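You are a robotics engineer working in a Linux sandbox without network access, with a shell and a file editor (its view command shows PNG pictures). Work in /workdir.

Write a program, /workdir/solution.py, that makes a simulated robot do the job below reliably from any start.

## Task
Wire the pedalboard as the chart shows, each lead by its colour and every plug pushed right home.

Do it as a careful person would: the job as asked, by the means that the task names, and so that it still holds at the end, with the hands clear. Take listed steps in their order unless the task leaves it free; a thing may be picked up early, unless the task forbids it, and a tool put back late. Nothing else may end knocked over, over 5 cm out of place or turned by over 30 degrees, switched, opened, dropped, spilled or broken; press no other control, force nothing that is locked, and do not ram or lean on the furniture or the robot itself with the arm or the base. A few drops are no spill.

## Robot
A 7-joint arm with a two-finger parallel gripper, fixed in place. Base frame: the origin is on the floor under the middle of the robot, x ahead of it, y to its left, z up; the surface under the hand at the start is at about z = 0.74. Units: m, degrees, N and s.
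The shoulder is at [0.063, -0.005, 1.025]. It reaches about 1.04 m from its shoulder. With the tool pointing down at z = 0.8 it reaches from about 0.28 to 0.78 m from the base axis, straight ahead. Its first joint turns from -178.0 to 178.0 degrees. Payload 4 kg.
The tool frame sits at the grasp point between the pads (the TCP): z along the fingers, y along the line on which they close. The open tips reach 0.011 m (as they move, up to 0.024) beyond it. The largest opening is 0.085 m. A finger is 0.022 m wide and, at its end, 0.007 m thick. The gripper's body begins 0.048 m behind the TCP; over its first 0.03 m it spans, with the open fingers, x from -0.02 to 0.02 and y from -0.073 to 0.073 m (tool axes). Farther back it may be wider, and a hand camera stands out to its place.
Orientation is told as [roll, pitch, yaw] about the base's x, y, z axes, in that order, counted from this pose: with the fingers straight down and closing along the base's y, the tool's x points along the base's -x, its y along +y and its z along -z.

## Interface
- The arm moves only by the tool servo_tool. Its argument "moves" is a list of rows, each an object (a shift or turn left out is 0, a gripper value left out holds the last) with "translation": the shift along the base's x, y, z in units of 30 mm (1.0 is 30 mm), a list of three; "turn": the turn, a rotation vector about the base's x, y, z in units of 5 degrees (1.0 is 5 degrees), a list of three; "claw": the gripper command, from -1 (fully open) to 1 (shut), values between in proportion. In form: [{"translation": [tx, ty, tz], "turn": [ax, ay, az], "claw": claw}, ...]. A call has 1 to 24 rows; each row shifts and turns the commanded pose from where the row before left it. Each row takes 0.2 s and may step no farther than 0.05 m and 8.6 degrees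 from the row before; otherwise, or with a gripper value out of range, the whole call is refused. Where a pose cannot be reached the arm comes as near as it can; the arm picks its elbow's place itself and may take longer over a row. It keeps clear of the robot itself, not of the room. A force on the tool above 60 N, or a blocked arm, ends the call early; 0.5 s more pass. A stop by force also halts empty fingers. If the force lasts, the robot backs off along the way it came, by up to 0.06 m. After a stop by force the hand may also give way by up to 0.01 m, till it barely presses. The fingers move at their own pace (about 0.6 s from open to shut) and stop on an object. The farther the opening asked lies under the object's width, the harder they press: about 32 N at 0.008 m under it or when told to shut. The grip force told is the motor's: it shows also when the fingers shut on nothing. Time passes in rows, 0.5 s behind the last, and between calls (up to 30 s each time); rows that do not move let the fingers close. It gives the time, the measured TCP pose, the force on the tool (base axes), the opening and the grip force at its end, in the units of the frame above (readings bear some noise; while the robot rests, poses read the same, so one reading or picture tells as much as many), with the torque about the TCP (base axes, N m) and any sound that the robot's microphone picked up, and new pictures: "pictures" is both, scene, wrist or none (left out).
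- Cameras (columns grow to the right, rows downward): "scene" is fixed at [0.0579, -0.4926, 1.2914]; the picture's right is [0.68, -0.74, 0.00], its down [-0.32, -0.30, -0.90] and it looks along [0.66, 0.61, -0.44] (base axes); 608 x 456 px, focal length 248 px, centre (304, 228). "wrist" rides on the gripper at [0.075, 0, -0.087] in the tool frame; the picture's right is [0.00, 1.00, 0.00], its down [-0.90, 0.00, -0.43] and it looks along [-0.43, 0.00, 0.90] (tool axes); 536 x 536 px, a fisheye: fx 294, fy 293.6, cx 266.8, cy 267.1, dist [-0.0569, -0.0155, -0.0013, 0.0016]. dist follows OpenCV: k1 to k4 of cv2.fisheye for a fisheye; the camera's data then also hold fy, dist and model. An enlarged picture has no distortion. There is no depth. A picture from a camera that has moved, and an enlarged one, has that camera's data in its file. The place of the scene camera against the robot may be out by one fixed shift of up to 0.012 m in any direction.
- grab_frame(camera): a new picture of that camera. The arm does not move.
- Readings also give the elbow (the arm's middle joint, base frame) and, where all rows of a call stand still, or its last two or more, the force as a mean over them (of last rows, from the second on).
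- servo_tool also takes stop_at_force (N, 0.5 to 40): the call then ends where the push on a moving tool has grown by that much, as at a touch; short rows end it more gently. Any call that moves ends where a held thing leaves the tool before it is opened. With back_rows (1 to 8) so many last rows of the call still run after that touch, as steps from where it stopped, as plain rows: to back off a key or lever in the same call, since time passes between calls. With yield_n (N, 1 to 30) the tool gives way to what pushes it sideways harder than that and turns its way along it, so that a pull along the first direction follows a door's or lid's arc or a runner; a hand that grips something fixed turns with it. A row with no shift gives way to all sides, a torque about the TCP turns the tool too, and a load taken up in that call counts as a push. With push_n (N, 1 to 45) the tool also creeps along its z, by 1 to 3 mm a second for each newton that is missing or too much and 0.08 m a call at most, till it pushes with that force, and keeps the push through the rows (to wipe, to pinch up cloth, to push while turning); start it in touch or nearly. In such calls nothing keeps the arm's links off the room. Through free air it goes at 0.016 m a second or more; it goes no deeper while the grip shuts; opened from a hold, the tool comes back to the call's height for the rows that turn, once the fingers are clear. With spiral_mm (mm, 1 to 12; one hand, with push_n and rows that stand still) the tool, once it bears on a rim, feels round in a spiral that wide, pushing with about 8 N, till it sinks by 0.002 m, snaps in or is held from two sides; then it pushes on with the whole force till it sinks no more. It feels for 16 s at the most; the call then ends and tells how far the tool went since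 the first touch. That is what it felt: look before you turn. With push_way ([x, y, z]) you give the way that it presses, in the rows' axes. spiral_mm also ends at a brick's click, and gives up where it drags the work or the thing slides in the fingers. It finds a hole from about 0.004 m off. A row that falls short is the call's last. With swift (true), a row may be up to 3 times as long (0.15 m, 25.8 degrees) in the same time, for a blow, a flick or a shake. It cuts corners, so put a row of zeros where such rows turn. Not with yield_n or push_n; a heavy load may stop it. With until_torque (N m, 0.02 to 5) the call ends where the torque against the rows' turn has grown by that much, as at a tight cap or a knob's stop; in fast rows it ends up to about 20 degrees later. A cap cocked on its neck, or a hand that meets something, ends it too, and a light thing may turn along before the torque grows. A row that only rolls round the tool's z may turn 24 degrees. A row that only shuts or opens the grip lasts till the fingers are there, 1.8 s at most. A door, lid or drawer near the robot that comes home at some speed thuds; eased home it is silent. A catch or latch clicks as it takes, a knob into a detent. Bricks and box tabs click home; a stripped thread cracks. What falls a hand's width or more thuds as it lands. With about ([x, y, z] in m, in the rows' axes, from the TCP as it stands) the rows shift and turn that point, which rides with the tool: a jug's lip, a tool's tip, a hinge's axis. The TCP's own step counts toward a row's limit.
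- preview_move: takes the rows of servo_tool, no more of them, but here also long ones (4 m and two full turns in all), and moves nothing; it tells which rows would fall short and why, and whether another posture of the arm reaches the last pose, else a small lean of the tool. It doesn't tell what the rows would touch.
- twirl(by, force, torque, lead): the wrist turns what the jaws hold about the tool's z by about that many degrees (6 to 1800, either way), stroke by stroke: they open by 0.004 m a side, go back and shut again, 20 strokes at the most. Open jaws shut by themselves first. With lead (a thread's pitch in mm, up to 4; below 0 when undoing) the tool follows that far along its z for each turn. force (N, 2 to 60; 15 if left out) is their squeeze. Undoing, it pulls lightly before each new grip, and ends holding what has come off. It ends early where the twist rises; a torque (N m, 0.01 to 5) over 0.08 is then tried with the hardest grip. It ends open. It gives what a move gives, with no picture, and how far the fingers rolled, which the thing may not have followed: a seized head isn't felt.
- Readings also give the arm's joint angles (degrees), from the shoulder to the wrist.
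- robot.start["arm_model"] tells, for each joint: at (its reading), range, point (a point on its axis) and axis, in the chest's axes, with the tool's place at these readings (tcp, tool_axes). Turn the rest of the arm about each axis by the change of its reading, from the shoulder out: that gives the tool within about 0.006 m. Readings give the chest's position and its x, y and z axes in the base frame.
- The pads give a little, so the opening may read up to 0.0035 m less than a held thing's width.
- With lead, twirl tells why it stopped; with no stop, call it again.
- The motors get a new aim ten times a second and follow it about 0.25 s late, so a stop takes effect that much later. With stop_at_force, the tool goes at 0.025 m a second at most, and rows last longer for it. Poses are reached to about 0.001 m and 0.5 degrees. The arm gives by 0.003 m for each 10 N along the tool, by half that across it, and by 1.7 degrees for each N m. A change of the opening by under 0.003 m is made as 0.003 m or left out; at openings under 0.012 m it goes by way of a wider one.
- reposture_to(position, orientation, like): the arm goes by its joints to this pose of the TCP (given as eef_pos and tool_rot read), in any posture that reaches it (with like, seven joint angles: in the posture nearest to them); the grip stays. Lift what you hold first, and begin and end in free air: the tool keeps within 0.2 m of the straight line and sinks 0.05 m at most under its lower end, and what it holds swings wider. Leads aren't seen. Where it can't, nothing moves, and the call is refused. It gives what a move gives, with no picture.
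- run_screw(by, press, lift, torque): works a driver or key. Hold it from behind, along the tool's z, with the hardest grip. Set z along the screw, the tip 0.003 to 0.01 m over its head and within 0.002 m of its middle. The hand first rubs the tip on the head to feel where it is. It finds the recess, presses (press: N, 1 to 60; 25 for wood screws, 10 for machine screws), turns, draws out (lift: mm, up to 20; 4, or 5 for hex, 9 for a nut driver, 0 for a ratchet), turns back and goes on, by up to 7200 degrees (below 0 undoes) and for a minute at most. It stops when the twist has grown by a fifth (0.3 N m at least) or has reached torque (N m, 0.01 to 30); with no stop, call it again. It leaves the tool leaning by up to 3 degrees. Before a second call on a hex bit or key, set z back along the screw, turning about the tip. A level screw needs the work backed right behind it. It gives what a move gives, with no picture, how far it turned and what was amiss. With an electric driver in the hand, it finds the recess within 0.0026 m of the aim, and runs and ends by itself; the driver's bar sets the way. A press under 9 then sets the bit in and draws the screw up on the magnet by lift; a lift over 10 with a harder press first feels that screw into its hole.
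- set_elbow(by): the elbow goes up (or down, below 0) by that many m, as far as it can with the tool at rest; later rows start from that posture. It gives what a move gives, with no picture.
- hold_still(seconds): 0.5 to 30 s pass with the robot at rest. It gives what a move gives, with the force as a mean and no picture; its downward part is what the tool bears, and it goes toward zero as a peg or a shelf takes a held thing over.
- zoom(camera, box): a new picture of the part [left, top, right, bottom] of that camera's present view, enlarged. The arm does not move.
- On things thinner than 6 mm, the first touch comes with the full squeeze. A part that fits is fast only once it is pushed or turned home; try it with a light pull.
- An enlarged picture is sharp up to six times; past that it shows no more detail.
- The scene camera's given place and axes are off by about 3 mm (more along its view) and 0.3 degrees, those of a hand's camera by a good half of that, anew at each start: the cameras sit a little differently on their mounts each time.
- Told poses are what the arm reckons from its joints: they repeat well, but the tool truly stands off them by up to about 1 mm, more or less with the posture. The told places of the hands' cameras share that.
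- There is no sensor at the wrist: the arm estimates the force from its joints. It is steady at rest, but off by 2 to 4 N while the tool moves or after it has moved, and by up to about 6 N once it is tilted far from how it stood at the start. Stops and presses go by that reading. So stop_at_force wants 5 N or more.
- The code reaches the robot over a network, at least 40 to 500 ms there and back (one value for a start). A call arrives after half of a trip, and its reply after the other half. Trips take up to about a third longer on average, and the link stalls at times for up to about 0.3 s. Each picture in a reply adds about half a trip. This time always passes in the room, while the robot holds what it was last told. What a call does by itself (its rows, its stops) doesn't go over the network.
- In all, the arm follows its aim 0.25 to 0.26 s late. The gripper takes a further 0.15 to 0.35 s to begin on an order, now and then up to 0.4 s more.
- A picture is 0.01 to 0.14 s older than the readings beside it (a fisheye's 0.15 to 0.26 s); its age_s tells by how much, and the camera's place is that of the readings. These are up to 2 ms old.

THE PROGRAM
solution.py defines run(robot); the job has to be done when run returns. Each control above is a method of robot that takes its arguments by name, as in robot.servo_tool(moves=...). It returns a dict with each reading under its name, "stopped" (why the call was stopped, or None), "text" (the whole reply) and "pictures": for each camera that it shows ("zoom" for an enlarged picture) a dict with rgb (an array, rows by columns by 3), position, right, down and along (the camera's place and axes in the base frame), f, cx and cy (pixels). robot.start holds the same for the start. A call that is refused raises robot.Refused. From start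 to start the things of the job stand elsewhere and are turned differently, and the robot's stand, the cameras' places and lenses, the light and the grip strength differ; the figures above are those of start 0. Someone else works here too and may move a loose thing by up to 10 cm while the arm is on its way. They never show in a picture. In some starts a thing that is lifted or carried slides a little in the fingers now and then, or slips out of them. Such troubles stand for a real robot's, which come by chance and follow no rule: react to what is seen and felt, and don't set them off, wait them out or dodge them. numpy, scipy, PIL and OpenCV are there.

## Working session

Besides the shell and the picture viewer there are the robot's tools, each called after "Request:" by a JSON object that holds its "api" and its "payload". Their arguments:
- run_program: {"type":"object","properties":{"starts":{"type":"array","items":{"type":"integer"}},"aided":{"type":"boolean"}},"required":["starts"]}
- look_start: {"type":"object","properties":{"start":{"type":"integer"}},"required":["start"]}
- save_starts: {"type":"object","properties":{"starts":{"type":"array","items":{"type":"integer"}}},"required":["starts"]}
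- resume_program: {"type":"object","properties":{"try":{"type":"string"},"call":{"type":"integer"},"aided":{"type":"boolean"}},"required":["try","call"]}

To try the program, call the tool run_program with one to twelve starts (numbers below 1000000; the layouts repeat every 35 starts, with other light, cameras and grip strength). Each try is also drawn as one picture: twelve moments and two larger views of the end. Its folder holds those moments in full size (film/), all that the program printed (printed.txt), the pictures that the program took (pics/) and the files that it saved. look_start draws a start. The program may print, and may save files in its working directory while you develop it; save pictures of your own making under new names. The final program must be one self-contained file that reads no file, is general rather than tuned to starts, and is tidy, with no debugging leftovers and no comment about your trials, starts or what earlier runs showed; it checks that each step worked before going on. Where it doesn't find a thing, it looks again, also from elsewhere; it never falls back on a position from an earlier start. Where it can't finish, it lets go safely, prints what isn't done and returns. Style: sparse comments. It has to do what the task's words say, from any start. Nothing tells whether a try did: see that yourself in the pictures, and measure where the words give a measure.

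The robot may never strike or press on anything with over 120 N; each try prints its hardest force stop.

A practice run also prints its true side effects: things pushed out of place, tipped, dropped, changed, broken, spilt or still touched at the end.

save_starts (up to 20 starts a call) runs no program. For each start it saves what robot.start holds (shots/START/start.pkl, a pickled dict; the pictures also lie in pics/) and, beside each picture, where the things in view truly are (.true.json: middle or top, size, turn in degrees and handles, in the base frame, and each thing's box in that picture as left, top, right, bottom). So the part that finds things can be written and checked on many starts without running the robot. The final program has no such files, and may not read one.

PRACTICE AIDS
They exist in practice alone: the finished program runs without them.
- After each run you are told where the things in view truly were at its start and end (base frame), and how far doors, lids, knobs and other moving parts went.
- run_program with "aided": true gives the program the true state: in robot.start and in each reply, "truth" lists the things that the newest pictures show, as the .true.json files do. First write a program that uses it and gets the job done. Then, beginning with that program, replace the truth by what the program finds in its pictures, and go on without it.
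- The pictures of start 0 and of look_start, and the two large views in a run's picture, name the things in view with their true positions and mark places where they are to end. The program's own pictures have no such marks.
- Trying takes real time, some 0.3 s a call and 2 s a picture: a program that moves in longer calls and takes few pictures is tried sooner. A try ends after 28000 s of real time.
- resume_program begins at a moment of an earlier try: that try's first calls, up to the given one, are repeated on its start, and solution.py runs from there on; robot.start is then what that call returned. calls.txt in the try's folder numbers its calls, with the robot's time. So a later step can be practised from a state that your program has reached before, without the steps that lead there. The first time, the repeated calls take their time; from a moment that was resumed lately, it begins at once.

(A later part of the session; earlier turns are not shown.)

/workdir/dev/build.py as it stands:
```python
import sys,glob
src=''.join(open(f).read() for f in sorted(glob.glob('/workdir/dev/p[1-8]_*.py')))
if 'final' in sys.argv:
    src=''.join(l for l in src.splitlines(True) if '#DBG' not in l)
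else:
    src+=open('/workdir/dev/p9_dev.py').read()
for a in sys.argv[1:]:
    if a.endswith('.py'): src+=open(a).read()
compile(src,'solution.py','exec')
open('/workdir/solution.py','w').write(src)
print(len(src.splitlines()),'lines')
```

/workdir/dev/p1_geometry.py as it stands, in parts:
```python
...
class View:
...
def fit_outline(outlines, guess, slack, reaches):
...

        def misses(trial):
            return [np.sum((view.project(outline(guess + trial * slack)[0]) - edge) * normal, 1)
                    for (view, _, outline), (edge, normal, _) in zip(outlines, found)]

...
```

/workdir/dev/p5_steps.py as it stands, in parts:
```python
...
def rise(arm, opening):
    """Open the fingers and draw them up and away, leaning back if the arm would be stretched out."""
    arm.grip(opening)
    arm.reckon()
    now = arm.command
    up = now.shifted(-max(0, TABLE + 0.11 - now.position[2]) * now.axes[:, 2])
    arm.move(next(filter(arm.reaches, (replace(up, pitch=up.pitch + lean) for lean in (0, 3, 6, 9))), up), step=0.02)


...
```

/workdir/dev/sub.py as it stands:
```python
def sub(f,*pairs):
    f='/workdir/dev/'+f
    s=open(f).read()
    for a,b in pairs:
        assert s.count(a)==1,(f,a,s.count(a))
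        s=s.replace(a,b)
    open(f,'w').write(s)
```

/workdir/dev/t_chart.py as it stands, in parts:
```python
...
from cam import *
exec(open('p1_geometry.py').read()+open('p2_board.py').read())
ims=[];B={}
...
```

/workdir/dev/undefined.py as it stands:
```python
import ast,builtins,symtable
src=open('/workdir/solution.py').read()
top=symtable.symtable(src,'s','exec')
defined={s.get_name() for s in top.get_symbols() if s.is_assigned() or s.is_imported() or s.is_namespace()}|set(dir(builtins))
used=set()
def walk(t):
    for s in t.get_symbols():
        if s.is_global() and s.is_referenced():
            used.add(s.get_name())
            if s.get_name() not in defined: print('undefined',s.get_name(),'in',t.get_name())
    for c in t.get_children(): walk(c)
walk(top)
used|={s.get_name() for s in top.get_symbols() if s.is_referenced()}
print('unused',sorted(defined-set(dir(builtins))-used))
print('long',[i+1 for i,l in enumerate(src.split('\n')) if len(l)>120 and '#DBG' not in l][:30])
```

Request:
{"api": "run_program", "payload": {"starts": [105,106,107,110,111,113,115,116,118,119]}}

```text
start 105: the program ran to its end; ended at 565 s after 193 calls; force stops 0; side effects: none; picture: runs/026_start105/film.png
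truly, at the start (base frame, m): red patch lead middle [0.295, 0.131, 0.744]; red jack plug middle [0.394, 0.148, 0.747], turned -99.0 degrees; red jack plug middle [0.384, 0.085, 0.747], turned -99.0 degrees; blue patch lead middle [0.302, 0.359, 0.743]; blue jack plug middle [0.391, 0.431, 0.747], turned -67.0 degrees; blue jack plug middle [0.416, 0.372, 0.747], turned -67.0 degrees; yellow power lead middle [0.378, 0.028, 0.742]; yellow power plug middle [0.475, 0.089, 0.745], turned -74.0 degrees; yellow power plug middle [0.493, 0.028, 0.745], turned -74.0 degrees; green power lead middle [0.384, -0.13, 0.743]; green power plug middle [0.48, -0.145, 0.745], turned -118.0 degrees; green power plug middle [0.451, -0.202, 0.745], turned -118.0 degrees; black power lead middle [0.389, 0.286, 0.743]; black power plug middle [0.481, 0.298, 0.745], turned -103.0 degrees; black power plug middle [0.467, 0.235, 0.745], turned -103.0 degrees; wiring chart middle [0.785, 0.155, 0.873], turned -94.0 degrees
truly, at the end (base frame, m): red patch lead middle [0.469, 0.31, 0.762]; red jack plug middle [0.545, 0.26, 0.777], turned -90.0 degrees; red jack plug middle [0.545, 0.32, 0.777], turned -90.0 degrees; blue patch lead middle [0.456, 0.08, 0.767]; blue jack plug middle [0.545, -0.02, 0.777], turned -90.0 degrees; blue jack plug middle [0.545, 0.18, 0.777], turned -90.0 degrees; yellow power lead middle [0.459, 0.241, 0.767]; yellow power plug middle [0.538, 0.12, 0.777], turned -90.0 degrees; yellow power plug middle [0.538, 0.36, 0.777], turned -90.0 degrees; green power lead middle [0.468, 0.153, 0.763]; green power plug middle [0.538, 0.08, 0.777], turned -91.0 degrees; green power plug middle [0.537, 0.22, 0.778], turned -90.0 degrees; black power lead middle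 [0.475, -0.008, 0.77]; black power plug middle [0.538, -0.06, 0.778], turned -90.0 degrees; black power plug middle [0.538, 0.04, 0.777], turned -91.0 degrees; wiring chart middle [0.785, 0.155, 0.873], turned -94.0 degrees
All ten plugs are home.

start 106: the program ran to its end; ended at 519 s after 192 calls; force stops 0; side effects: none; picture: runs/026_start106/film.png
truly, at the start (base frame, m): red patch lead middle [0.321, 0.281, 0.745]; red jack plug middle [0.329, 0.382, 0.747], turned -22.0 degrees; red jack plug middle [0.386, 0.356, 0.747], turned -23.0 degrees; blue patch lead middle [-0.013, 0.763, 0.743]; yellow power lead middle [0.335, 0.365, 0.742]; yellow power plug middle [0.363, 0.476, 0.745], turned -31.0 degrees; yellow power plug middle [0.418, 0.443, 0.745], turned -31.0 degrees; green power lead middle [0.424, 0.247, 0.743]; green power plug middle [0.501, 0.306, 0.745], turned -71.0 degrees; green power plug middle [0.522, 0.245, 0.745], turned -71.0 degrees; black power lead middle [0.172, 0.486, 0.743]; black power plug middle [0.227, 0.561, 0.745], turned -16.0 degrees; pick tin middle [0.595, 0.1, 0.749], turned -45.0 degrees; boxed pickup middle [0.687, 0.192, 0.75], turned 41.0 degrees; white parts box inner wall middle [0.718, 0.062, 0.741], turned to -0.0 degrees (shut 90.0, open 0.0); white parts box wall top middle [0.738, 0.042, 0.741], turned to -0.0 degrees (shut 90.0, open 0.0)
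truly, at the end (base frame, m): red patch lead middle [0.182, 0.621, 0.764]; red jack plug middle [0.272, 0.64, 0.777], turned -46.0 degrees; red jack plug middle [0.23, 0.682, 0.777], turned -45.0 degrees; blue patch lead middle [0.338, 0.449, 0.767]; blue jack plug middle [0.47, 0.442, 0.777], turned -45.0 degrees; blue jack plug middle [0.329, 0.583, 0.777], turned -44.0 degrees; yellow power lead middle [0.226, 0.568, 0.768]; yellow power plug middle [0.366, 0.536, 0.777], turned -46.0 degrees; yellow power plug middle [0.196, 0.705, 0.777], turned -45.0 degrees; green power lead middle [0.293, 0.508, 0.764]; green power plug middle [0.394, 0.508, 0.777], turned -45.0 degrees; green power plug middle [0.295, 0.606, 0.777], turned -45.0 degrees; black power lead middle [0.412, 0.399, 0.768]; black power plug middle [0.493, 0.409, 0.777], turned -45.0 degrees; black power plug middle [0.423, 0.479, 0.778], turned -45.0 degrees; wiring chart middle [0.465, 0.782, 0.873], turned -46.0 degrees
truly, parts that move: white parts box inner wall turns from 90 (shut) to 0 (open) degrees: -0 at the start, -0 to -0 on the way, -0 at the end; white parts box wall top turns from 90 (shut) to 0 (open) degrees: -0 at the start, -0 to -0 on the way, -0 at the end
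Trying again: a place is out of reach
All ten plugs are home.

start 107: the program ran to its end; ended at 550 s after 207 calls; force stops 0; side effects: none; picture: runs/026_start107/film.png
truly, at the start (base frame, m): red patch lead middle [0.212, 0.31, 0.744]; red jack plug middle [0.252, 0.402, 0.747], turned -42.0 degrees; red jack plug middle [0.299, 0.359, 0.747], turned -42.0 degrees; blue patch lead middle [0.054, 0.633, 0.743]; blue jack plug middle [0.102, 0.737, 0.747], turned -41.0 degrees; blue jack plug middle [0.151, 0.695, 0.747], turned -41.0 degrees; yellow power lead middle [0.212, 0.479, 0.742]; yellow power plug middle [0.312, 0.536, 0.745], turned -75.0 degrees; yellow power plug middle [0.326, 0.475, 0.745], turned -78.0 degrees; green power lead middle [0.491, 0.233, 0.743]; green power plug middle [0.487, 0.331, 0.745], turned -16.0 degrees; green power plug middle [0.548, 0.313, 0.745], turned -16.0 degrees; black power lead middle [0.148, 0.548, 0.743]; black power plug middle [0.179, 0.636, 0.745], turned -37.0 degrees; black power plug middle [0.228, 0.596, 0.745], turned -41.0 degrees
truly, at the end (base frame, m): red patch lead middle [0.218, 0.587, 0.762]; red jack plug middle [0.307, 0.605, 0.777], turned -46.0 degrees; red jack plug middle [0.265, 0.647, 0.777], turned -45.0 degrees; blue patch lead middle [0.372, 0.414, 0.767]; blue jack plug middle [0.505, 0.407, 0.777], turned -45.0 degrees; blue jack plug middle [0.364, 0.548, 0.777], turned -45.0 degrees; yellow power lead middle [0.253, 0.522, 0.759]; yellow power plug middle [0.232, 0.67, 0.777], turned -45.0 degrees; yellow power plug middle [0.401, 0.5, 0.777], turned -45.0 degrees; green power lead middle [0.32, 0.467, 0.77]; green power plug middle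 [0.43, 0.472, 0.777], turned -45.0 degrees; green power plug middle [0.331, 0.571, 0.778], turned -45.0 degrees; black power lead middle [0.449, 0.352, 0.775]; black power plug middle [0.529, 0.373, 0.777], turned -45.0 degrees; black power plug middle [0.458, 0.444, 0.777], turned -44.0 degrees; wiring chart middle [0.571, 0.685, 0.873], turned -48.0 degrees
All ten plugs are home.

start 110: the program ran to its end; ended at 525 s after 194 calls; force stops 0; side effects: none; picture: runs/026_start110/film.png
truly, at the start (base frame, m): red patch lead middle [0.5, 0.257, 0.745]; red jack plug middle [0.491, 0.357, 0.747], turned -13.0 degrees; red jack plug middle [0.55, 0.343, 0.747], turned -12.0 degrees; blue patch lead middle [0.153, 0.506, 0.745]; blue jack plug middle [0.158, 0.62, 0.747], turned -17.0 degrees; blue jack plug middle [0.209, 0.604, 0.747], turned -16.0 degrees; yellow power lead middle [0.261, 0.485, 0.743]; yellow power plug middle [0.374, 0.533, 0.745], turned -76.0 degrees; yellow power plug middle [0.366, 0.465, 0.745], turned -81.0 degrees; green power lead middle [0.545, 0.242, 0.743]; green power plug middle [0.617, 0.307, 0.745], turned -67.0 degrees; green power plug middle [0.643, 0.248, 0.745], turned -67.0 degrees; black power lead middle [0.196, 0.484, 0.743]; black power plug middle [0.269, 0.538, 0.745], turned -72.0 degrees; black power plug middle [0.29, 0.481, 0.745], turned -75.0 degrees
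truly, at the end (base frame, m): red patch lead middle [0.288, 0.584, 0.766]; red jack plug middle [0.378, 0.605, 0.777], turned -45.0 degrees; red jack plug middle [0.336, 0.647, 0.777], turned -45.0 degrees; blue patch lead middle [0.445, 0.416, 0.768]; blue jack plug middle [0.576, 0.407, 0.777], turned -46.0 degrees; blue jack plug middle [0.435, 0.548, 0.777], turned -44.0 degrees; yellow power lead middle [0.324, 0.522, 0.759]; yellow power plug middle [0.302, 0.67, 0.777], turned -45.0 degrees; yellow power plug middle [0.472, 0.501, 0.777], turned -46.0 degrees; green power lead middle [0.397, 0.467, 0.771]; green power plug middle [0.5, 0.472, 0.777], turned -45.0 degrees; green power plug middle [0.401, 0.571, 0.777], turned -45.0 degrees; black power lead middle [0.52, 0.351, 0.768]; black power plug middle [0.599, 0.373, 0.777], turned -48.0 degrees; black power plug middle [0.529, 0.444, 0.777], turned -44.0 degrees; wiring chart middle [0.58, 0.744, 0.873], turned -47.0 degrees
All ten plugs are home.

start 111: the program ran to its end; ended at 506 s after 175 calls; force stops 0; side effects: none; picture: runs/026_start111/film.png
truly, at the start (base frame, m): red patch lead middle [0.447, 0.282, 0.744]; red jack plug middle [0.462, 0.382, 0.747], turned -28.0 degrees; red jack plug middle [0.519, 0.352, 0.747], turned -28.0 degrees; blue patch lead middle [0.057, 0.559, 0.743]; blue jack plug middle [0.137, 0.641, 0.747], turned -61.0 degrees; blue jack plug middle [0.168, 0.585, 0.747], turned -61.0 degrees; yellow power lead middle [0.287, 0.465, 0.742]; yellow power plug middle [0.386, 0.522, 0.745], turned -76.0 degrees; yellow power plug middle [0.401, 0.46, 0.745], turned -76.0 degrees; green power lead middle [0.522, 0.143, 0.743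]; green power plug middle [0.529, 0.24, 0.745], turned -23.0 degrees; green power plug middle [0.588, 0.215, 0.745], turned -23.0 degrees; black power lead middle [0.205, 0.553, 0.743]; black power plug middle [0.244, 0.637, 0.745], turned -45.0 degrees; black power plug middle [0.29, 0.592, 0.745], turned -45.0 degrees
truly, at the end (base frame, m): red patch lead middle [0.289, 0.585, 0.763]; red jack plug middle [0.378, 0.605, 0.777], turned -46.0 degrees; red jack plug middle [0.336, 0.647, 0.777], turned -45.0 degrees; blue patch lead middle [0.443, 0.415, 0.767]; blue jack plug middle [0.576, 0.407, 0.777], turned -45.0 degrees; blue jack plug middle [0.435, 0.548, 0.777], turned -44.0 degrees; yellow power lead middle [0.323, 0.522, 0.759]; yellow power plug middle [0.302, 0.67, 0.777], turned -45.0 degrees; yellow power plug middle [0.472, 0.5, 0.777], turned -45.0 degrees; green power lead middle [0.4, 0.474, 0.763]; green power plug middle [0.5, 0.472, 0.777], turned -46.0 degrees; green power plug middle [0.401, 0.571, 0.777], turned -45.0 degrees; black power lead middle [0.518, 0.354, 0.762]; black power plug middle [0.599, 0.373, 0.778], turned -45.0 degrees; black power plug middle [0.529, 0.444, 0.777], turned -44.0 degrees; wiring chart middle [0.601, 0.714, 0.873], turned -45.0 degrees
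All ten plugs are home.

start 113: the program ran to its end; ended at 539 s after 208 calls; force stops 0; side effects: none; picture: runs/026_start113/film.png
truly, at the start (base frame, m): red patch lead middle [0.346, 0.32, 0.744]; red jack plug middle [0.372, 0.418, 0.747], turned -34.0 degrees; red jack plug middle [0.425, 0.382, 0.747], turned -34.0 degrees; blue patch lead middle [0.058, 0.627, 0.743]; blue jack plug middle [0.137, 0.71, 0.747], turned -60.0 degrees; blue jack plug middle [0.17, 0.655, 0.747], turned -60.0 degrees; yellow power lead middle [0.285, 0.404, 0.742]; yellow power plug middle [0.31, 0.516, 0.745], turned -29.0 degrees; yellow power plug middle [0.366, 0.486, 0.745], turned -29.0 degrees; green power lead middle [0.591, 0.214, 0.743]; green power plug middle [0.585, 0.311, 0.745], turned -15.0 degrees; green power plug middle [0.647, 0.294, 0.745], turned -15.0 degrees; black power lead middle [0.198, 0.51, 0.743]; black power plug middle [0.222, 0.6, 0.745], turned -35.0 degrees; black power plug middle [0.275, 0.563, 0.745], turned -35.0 degrees
truly, at the end (base frame, m): red patch lead middle [0.254, 0.622, 0.761]; red jack plug middle [0.343, 0.64, 0.777], turned -46.0 degrees; red jack plug middle [0.301, 0.682, 0.777], turned -45.0 degrees; blue patch lead middle [0.408, 0.45, 0.767]; blue jack plug middle [0.541, 0.442, 0.777], turned -45.0 degrees; blue jack plug middle [0.4, 0.583, 0.777], turned -45.0 degrees; yellow power lead middle [0.288, 0.558, 0.759]; yellow power plug middle [0.267, 0.705, 0.777], turned -45.0 degrees; yellow power plug middle [0.437, 0.536, 0.777], turned -46.0 degrees; green power lead middle [0.365, 0.508, 0.764]; green power plug middle [0.465, 0.507, 0.777], turned -45.0 degrees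; green power plug middle [0.366, 0.606, 0.778], turned -45.0 degrees; black power lead middle [0.487, 0.387, 0.767]; black power plug middle [0.564, 0.408, 0.778], turned -46.0 degrees; black power plug middle [0.493, 0.479, 0.777], turned -44.0 degrees; wiring chart middle [0.619, 0.687, 0.873], turned -46.0 degrees
Trying again: the black plug sits too deep in the fingers
All ten plugs are home.

start 115: the program ran to its end; ended at 507 s after 202 calls; force stops 0; side effects: none; picture: runs/026_start115/film.png
truly, at the start (base frame, m): red patch lead middle [0.333, 0.381, 0.744]; red jack plug middle [0.372, 0.477, 0.747], turned -39.0 degrees; red jack plug middle [0.416, 0.431, 0.747], turned -39.0 degrees; blue patch lead middle [0.045, 0.593, 0.743]; blue jack plug middle [0.047, 0.708, 0.747], turned -17.0 degrees; blue jack plug middle [0.108, 0.688, 0.747], turned -17.0 degrees; yellow power lead middle [0.256, 0.411, 0.742]; yellow power plug middle [0.267, 0.526, 0.745], turned -22.0 degrees; yellow power plug middle [0.326, 0.502, 0.745], turned -22.0 degrees; green power lead middle [0.489, 0.284, 0.743]; green power plug middle [0.561, 0.349, 0.745], turned -66.0 degrees; green power plug middle [0.587, 0.291, 0.745], turned -66.0 degrees; black power lead middle [0.131, 0.579, 0.743]; black power plug middle [0.194, 0.647, 0.745], turned -63.0 degrees; black power plug middle [0.223, 0.59, 0.745], turned -63.0 degrees
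truly, at the end (base frame, m): red patch lead middle [0.183, 0.62, 0.764]; red jack plug middle [0.272, 0.64, 0.777], turned -45.0 degrees; red jack plug middle [0.23, 0.682, 0.777], turned -45.0 degrees; blue patch lead middle [0.337, 0.45, 0.767]; blue jack plug middle [0.47, 0.442, 0.777], turned -45.0 degrees; blue jack plug middle [0.329, 0.583, 0.777], turned -44.0 degrees; yellow power lead middle [0.217, 0.558, 0.759]; yellow power plug middle [0.196, 0.705, 0.777], turned -45.0 degrees; yellow power plug middle [0.366, 0.536, 0.778], turned -46.0 degrees; green power lead middle [0.293, 0.507, 0.765]; green power plug middle [0.394, 0.507, 0.777], turned -45.0 degrees; green power plug middle [0.295, 0.606, 0.778], turned -45.0 degrees; black power lead middle [0.414, 0.389, 0.762]; black power plug middle [0.493, 0.408, 0.778], turned -45.0 degrees; black power plug middle [0.423, 0.479, 0.777], turned -45.0 degrees; wiring chart middle [0.54, 0.709, 0.873], turned -46.0 degrees
All ten plugs are home.

start 116: the program ran to its end; ended at 484 s after 182 calls; force stops 0; side effects: none; picture: runs/026_start116/film.png
truly, at the start (base frame, m): red patch lead middle [0.366, 0.32, 0.744]; red jack plug middle [0.434, 0.394, 0.747], turned -62.0 degrees; red jack plug middle [0.465, 0.338, 0.747], turned -61.0 degrees; blue patch lead middle [0.102, 0.662, 0.743]; blue jack plug middle [0.182, 0.745, 0.747], turned -60.0 degrees; blue jack plug middle [0.214, 0.689, 0.747], turned -60.0 degrees; yellow power lead middle [0.285, 0.425, 0.742]; yellow power plug middle [0.34, 0.525, 0.745], turned -45.0 degrees; yellow power plug middle [0.385, 0.48, 0.745], turned -45.0 degrees; green power lead middle [0.518, 0.247, 0.743];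 green power plug middle [0.577, 0.324, 0.745], turned -56.0 degrees; green power plug middle [0.613, 0.271, 0.745], turned -56.0 degrees; black power lead middle [0.252, 0.547, 0.743]; black power plug middle [0.26, 0.639, 0.745], turned -24.0 degrees; black power plug middle [0.318, 0.613, 0.745], turned -24.0 degrees
truly, at the end (base frame, m): red patch lead middle [0.29, 0.59, 0.761]; red jack plug middle [0.378, 0.605, 0.777], turned -46.0 degrees; red jack plug middle [0.336, 0.647, 0.777], turned -45.0 degrees; blue patch lead middle [0.443, 0.415, 0.767]; blue jack plug middle [0.576, 0.407, 0.777], turned -45.0 degrees; blue jack plug middle [0.435, 0.548, 0.777], turned -44.0 degrees; yellow power lead middle [0.324, 0.522, 0.759]; yellow power plug middle [0.302, 0.67, 0.777], turned -45.0 degrees; yellow power plug middle [0.472, 0.5, 0.778], turned -45.0 degrees; green power lead middle [0.4, 0.474, 0.763]; green power plug middle [0.5, 0.472, 0.777], turned -45.0 degrees; green power plug middle [0.401, 0.571, 0.778], turned -46.0 degrees; black power lead middle [0.521, 0.355, 0.761]; black power plug middle [0.599, 0.373, 0.777], turned -45.0 degrees; black power plug middle [0.529, 0.444, 0.777], turned -45.0 degrees; wiring chart middle [0.638, 0.687, 0.873], turned -43.0 degrees
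All ten plugs are home.

start 118: the program ran to its end; ended at 531 s after 209 calls; force stops 0; side effects: none; picture: runs/026_start118/film.png
truly, at the start (base frame, m): red patch lead middle [0.402, 0.228, 0.744]; red jack plug middle [0.456, 0.313, 0.747], turned -51.0 degrees; red jack plug middle [0.496, 0.263, 0.747], turned -51.0 degrees; blue patch lead middle [0.026, 0.553, 0.743]; blue jack plug middle [0.078, 0.655, 0.747], turned -43.0 degrees; blue jack plug middle [0.125, 0.611, 0.747], turned -43.0 degrees; yellow power lead middle [0.297, 0.285, 0.742]; yellow power plug middle [0.296, 0.399, 0.745], turned -16.0 degrees; yellow power plug middle [0.358, 0.382, 0.745], turned -16.0 degrees; green power lead middle [0.555, 0.122, 0.743]; green power plug middle [0.568, 0.218, 0.745], turned -27.0 degrees; green power plug middle [0.625, 0.189, 0.745], turned -27.0 degrees; black power lead middle [0.178, 0.458, 0.743]; black power plug middle [0.213, 0.545, 0.745], turned -42.0 degrees; black power plug middle [0.261, 0.502, 0.745], turned -42.0 degrees; wiring chart middle [0.499, 0.681, 0.873], turned -43.0 degrees
truly, at the end (base frame, m): red patch lead middle [0.218, 0.516, 0.763]; red jack plug middle [0.307, 0.534, 0.777], turned -46.0 degrees; red jack plug middle [0.265, 0.576, 0.777], turned -45.0 degrees; blue patch lead middle [0.372, 0.344, 0.767]; blue jack plug middle [0.505, 0.336, 0.777], turned -45.0 degrees; blue jack plug middle [0.364, 0.477, 0.777], turned -44.0 degrees; yellow power lead middle [0.253, 0.451, 0.759]; yellow power plug middle [0.232, 0.599, 0.777], turned -45.0 degrees; yellow power plug middle [0.401, 0.43, 0.777], turned -45.0 degrees; green power lead middle [0.33, 0.402, 0.763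]; green power plug middle [0.43, 0.401, 0.777], turned -45.0 degrees; green power plug middle [0.331, 0.5, 0.778], turned -45.0 degrees; black power lead middle [0.45, 0.283, 0.762]; black power plug middle [0.528, 0.302, 0.778], turned -45.0 degrees; black power plug middle [0.458, 0.373, 0.777], turned -45.0 degrees; wiring chart middle [0.499, 0.681, 0.873], turned -43.0 degrees
All ten plugs are home.

start 119: the program ran to its end; ended at 541 s after 207 calls; force stops 0; side effects: none; picture: runs/026_start119/film.png
truly, at the start (base frame, m): red patch lead middle [0.334, 0.317, 0.744]; red jack plug middle [0.391, 0.4, 0.747], turned -53.0 degrees; red jack plug middle [0.429, 0.349, 0.747], turned -53.0 degrees; blue patch lead middle [0.026, 0.67, 0.743]; blue jack plug middle [0.129, 0.721, 0.747], turned -80.0 degrees; blue jack plug middle [0.14, 0.658, 0.747], turned -80.0 degrees; yellow power lead middle [0.243, 0.531, 0.742]; yellow power plug middle [0.295, 0.633, 0.745], turned -43.0 degrees; yellow power plug middle [0.341, 0.59, 0.745], turned -43.0 degrees; green power lead middle [0.562, 0.262, 0.743]; green power plug middle [0.623, 0.338, 0.745], turned -58.0 degrees; green power plug middle [0.657, 0.283, 0.745], turned -58.0 degrees; black power lead middle [0.161, 0.561, 0.743]; black power plug middle [0.222, 0.63, 0.745], turned -61.0 degrees; black power plug middle [0.253, 0.574, 0.746], turned -62.0 degrees; pick tin middle [0.666, 0.1, 0.749], turned -45.0 degrees
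truly, at the end (base frame, m): red patch lead middle [0.254, 0.623, 0.762]; red jack plug middle [0.343, 0.64, 0.777], turned -46.0 degrees; red jack plug middle [0.301, 0.682, 0.777], turned -45.0 degrees; blue patch lead middle [0.408, 0.449, 0.767]; blue jack plug middle [0.541, 0.442, 0.777], turned -45.0 degrees; blue jack plug middle [0.4, 0.583, 0.777], turned -44.0 degrees; yellow power lead middle [0.289, 0.557, 0.759]; yellow power plug middle [0.267, 0.705, 0.777], turned -45.0 degrees; yellow power plug middle [0.437, 0.536, 0.777], turned -45.0 degrees; green power lead middle [0.364, 0.508, 0.764]; green power plug middle [0.465, 0.508, 0.777], turned -46.0 degrees; green power plug middle [0.366, 0.606, 0.777], turned -45.0 degrees; black power lead middle [0.479, 0.393, 0.762]; black power plug middle [0.564, 0.409, 0.777], turned -45.0 degrees; black power plug middle [0.493, 0.479, 0.777], turned -45.0 degrees; wiring chart middle [0.565, 0.737, 0.873], turned -45.0 degrees
All ten plugs are home.
```

```bash
cd /workdir; python3 dev/lg.py 026 | grep -v "hover\|place \[\|pinched\|STEP\|cover" | cut -c1-200; grep -B3 -A3 "SETBACK" runs/026_start106/log.txt | cut -c1-330; grep -B12 -A3 "SETBACK" runs/026_start113/log.txt | cut -c1-250
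```

```text
== 026_start105
 81 259.1 pressed [-4.2 0.26 1.26]
 82 261.3 pushed [ 1.33 0.32 -0.12] heard: snap
 91 272.4 TOW yellow 14 [ -81.05 -109.59 765.5 ] -16.33 []
109 336.0 in hand yellow [-55.3 209.4 778.1] yaw 0.2 pitch -5.7 score 0.88
   gaps -0.1..0.1 end 192  564.5 
== 026_start106
 87 238.4 no grasp
 90 240.4 TOW yellow 17 [ -78.61 -117.28 765.5 ] -16.19 []
112 310.4 . servo 4 [-14.3 211.2 832.5] [-1.8, 0.5, 44.9] F [-1.6 2.1 0.1] w 0.0196 j [-40, -138, -98, -35] e 1.1 ['out of reach, approached as far as the arm can: row 3 
112 310.4 SETBACK a place is out of reach
146 407.3 grasp 9 15
   gaps -0.3..0.1 end 191  518.7 
== 026_start107
 37 107.3 in hand black [ -55.5 -210.1 778.9] yaw 0.0 pitch -4.8 score 0.71
 39 109.3 room 1.21 10.68
117 327.6 no grasp
120 330.5 TOW green 38 [-143.78 -155.78 765.5 ] -44.8 [28 29 32 33]
132 363.6 grasp 3 0
163 458.6 TOW blue 21 [-143.55 156.16 765.5 ] 61.09 []
   gaps -0.1..0.2 end 206  550.0 
== 026_start110
 15 27.7 SWAP blue black
 45 124.0 SWAP yellow black
 69 188.9 in hand yellow [-53.1 -30. 781.4] yaw -0.2 pitch -1.8 score 0.94
 80 205.7 TOW black 14 [-184.39 101.06 765.5 ] -30.22 [4 5]
   gaps -0.1..0.4 end 193  524.7 
== 026_start111
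   gaps -0.1..0.1 end 174  505.4 
== 026_start113
 37 102.8 in hand black [ -56.9 -210. 779.7] yaw 0.1 pitch -5.6 score 0.82
 39 104.5 room 0.62 11.5
 39 104.5 SETBACK the black plug sits too deep in the fingers
 46 114.6 seat DELAY 12V None None
164 453.8 TOW blue 21 [-146.41 158.83 765.5 ] 60.84 []
   gaps -0.2..0.2 end 207  539.2 
== 026_start115
113 283.4 no grasp
116 286.6 TOW green 14 [ -38.15 -287.74 765.5 ] -21.3 []
   gaps -0.1..0.3 end 201  506.7 
== 026_start116
 37 107.1 in hand black [ -54. -209.6 777.6] yaw 0.1 pitch -6.0 score 0.71
 69 200.0 pressed [-8.92 -0.15 -1.83]
 70 201.7 pushed [-6.68 -0.21 -3.38]
   gaps -0.2..0.2 end 181  483.8 
== 026_start118
 48 112.6 TOW red 21 [-102.94 -145.55 765.5 ] -3.49 [13]
165 447.4 TOW blue 21 [-148.66 157.61 765.5 ] 65.37 []
   gaps -0.2..0.1 end 208  530.7 
== 026_start119
 37 105.7 in hand black [ -56.1 -210.2 777.7] yaw -0.1 pitch -4.9 score 1.00
 89 245.9 no grasp
 92 248.3 TOW yellow 15 [-75.69 111.28 765.5 ] 32.86 [11]
163 452.5 TOW blue 21 [-146.37 155.8 765.5 ] 57.56 []
   gaps -0.5..0.1 end 206  540.9 
110  307.9 pressed [ 1.91 -0.06 -4.34] heard: snap
111  309.1       . servo 1  [-13.6 210.6 799. ] [-2.0, 0.8, 44.9] F [-1.1  2.6  0.5] w 0.0196 j [-40, -138, -93, -38] e 1.09 
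112  310.4       . servo 4  [-14.3 211.2 832.5] [-1.8, 0.5, 44.9] F [-1.6  2.1  0.1] w 0.0196 j [-40, -138, -98, -35] e 1.1 ['out of reach, approached as far as the arm can: row 3 (row 3: joint 4 ']
112  310.4 SETBACK a place is out of reach
113  311.4       . servo 1  [-14.4 211.1 832.4] [-1.8, 0.6, 44.9] F [-1.7  2.1  0.1] w 0.0237 j [-40, -138, -98, -35] e 1.1 
114  313.0       . servo 3  [-13.7 211.  850.6] [-1.8, -8.4, 45.1] F [ 0.4  1.8 -0.9] w 0.0237 j [-37, -137, -79, -49] e 1.19 
115  316.4       . servo 12  [ -74.8 -254.4  970.2] [0.0, 0.1, 45.1] F [-0.6  1.6 -0.3] w 0.0237 j [-48, -148, -78, -15] e 1.34 
 33   77.1       . servo 5 8 [-126.8   81.2  766.3] [-0.2, -6.0, 116.9] F [ 0.3 -0.3 -1.1] w 0.0196 j [-44, -136, -51, 20] e 1.24 
 33   77.1 down [-0.14  0.2  -0.01]
 34   78.4       . servo 1  [-127.    81.5  766.4] [-0.1, -6.0, 116.9] F [ 0.4 -0.2 -1.1] w 0.0109 j [-44, -136, -51, 20] e 1.24 
 35   95.3       . servo 24 15 [ -68.6 -171.2  926.2] [0.1, -5.9, 54.6] F [-1.  -0.3 -0.4] w 0.0109 j [-36, -153, -66, -5] e 1.33 
 36  102.8       . servo 10 15 [ -59.7 -209.8  798.1] [0.1, -5.9, 45.2] F [ 0.9 -0.6  0.1] w 0.0109 j [-29, -150, -50, -13] e 1.28 
 37  102.8 expect black [ -54.7 -209.8  777.3] yaw 0.2 pitch -0.1 score 0.00 
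 37  102.8 in hand black [ -56.9 -210.   779.7] yaw 0.1 pitch -5.6 score 0.82 
 38  104.5       . servo 2  [ -63.3 -209.5  795.4] [0.1, -11.6, 45.2] F [-0.2  0.2 -0.4] w 0.0109 j [-28, -147, -40, -16] e 1.29 
 39  104.5 expect black [ -58.7 -209.6  777.4] yaw 0.2 pitch 0.1 score 0.00 
 39  104.5 in hand black [ -61.1 -209.4  778.9] yaw 0.2 pitch 0.3 score 0.71 
 39  104.5 hole [array([-0.37,  0.53,  0.  ])]
 39  104.5 room 0.62 11.5
 39  104.5 SETBACK the black plug sits too deep in the fingers
 40  106.8       . servo 5  [-100.2 -209.9  795.1] [0.0, -11.6, 45.3] F [-0.6  1.6 -1.8] w 0.0109 j [-28, -146, -35, -19] e 1.31 
 41  107.9       . servo 2  [-100.2 -209.9  793.8] [0.1, -11.5, 45.3] F [-0.6  0.9 -1.6] w 0.0109 j [-27, -146, -35, -19] e 1.31 
 42  109.7       . servo 6 8 [-100.3 -209.2  766.1] [0.0, -11.6, 45.3] F [ 0.5 -0.1  1.7] w 0.0109 j [-25, -144, -31, -20] e 1.3 
```

```bash
cd /workdir/dev; python3 - <<'E'
from sub import sub
sub('p5_steps.py',("for lean in (0, 3, 6, 9))), up)","for lean in range(0, 16, 3))), up)"))
sub('p1_geometry.py',("def misses(trial):","def misses(steps):"),("guess + trial * slack","guess + steps * slack"))
E
python3 build.py final && python3 undefined.py; cd ..; grep -n -i "trial\|debug\|DBG\|truth\|open(" solution.py; cp solution.py dev/final_a.py; md5sum solution.py
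```

```text
1346 lines
unused ['LABELS', 'run']
long []
ed0abb6c42b46da1d7151eb73c0f26a7  solution.py
```

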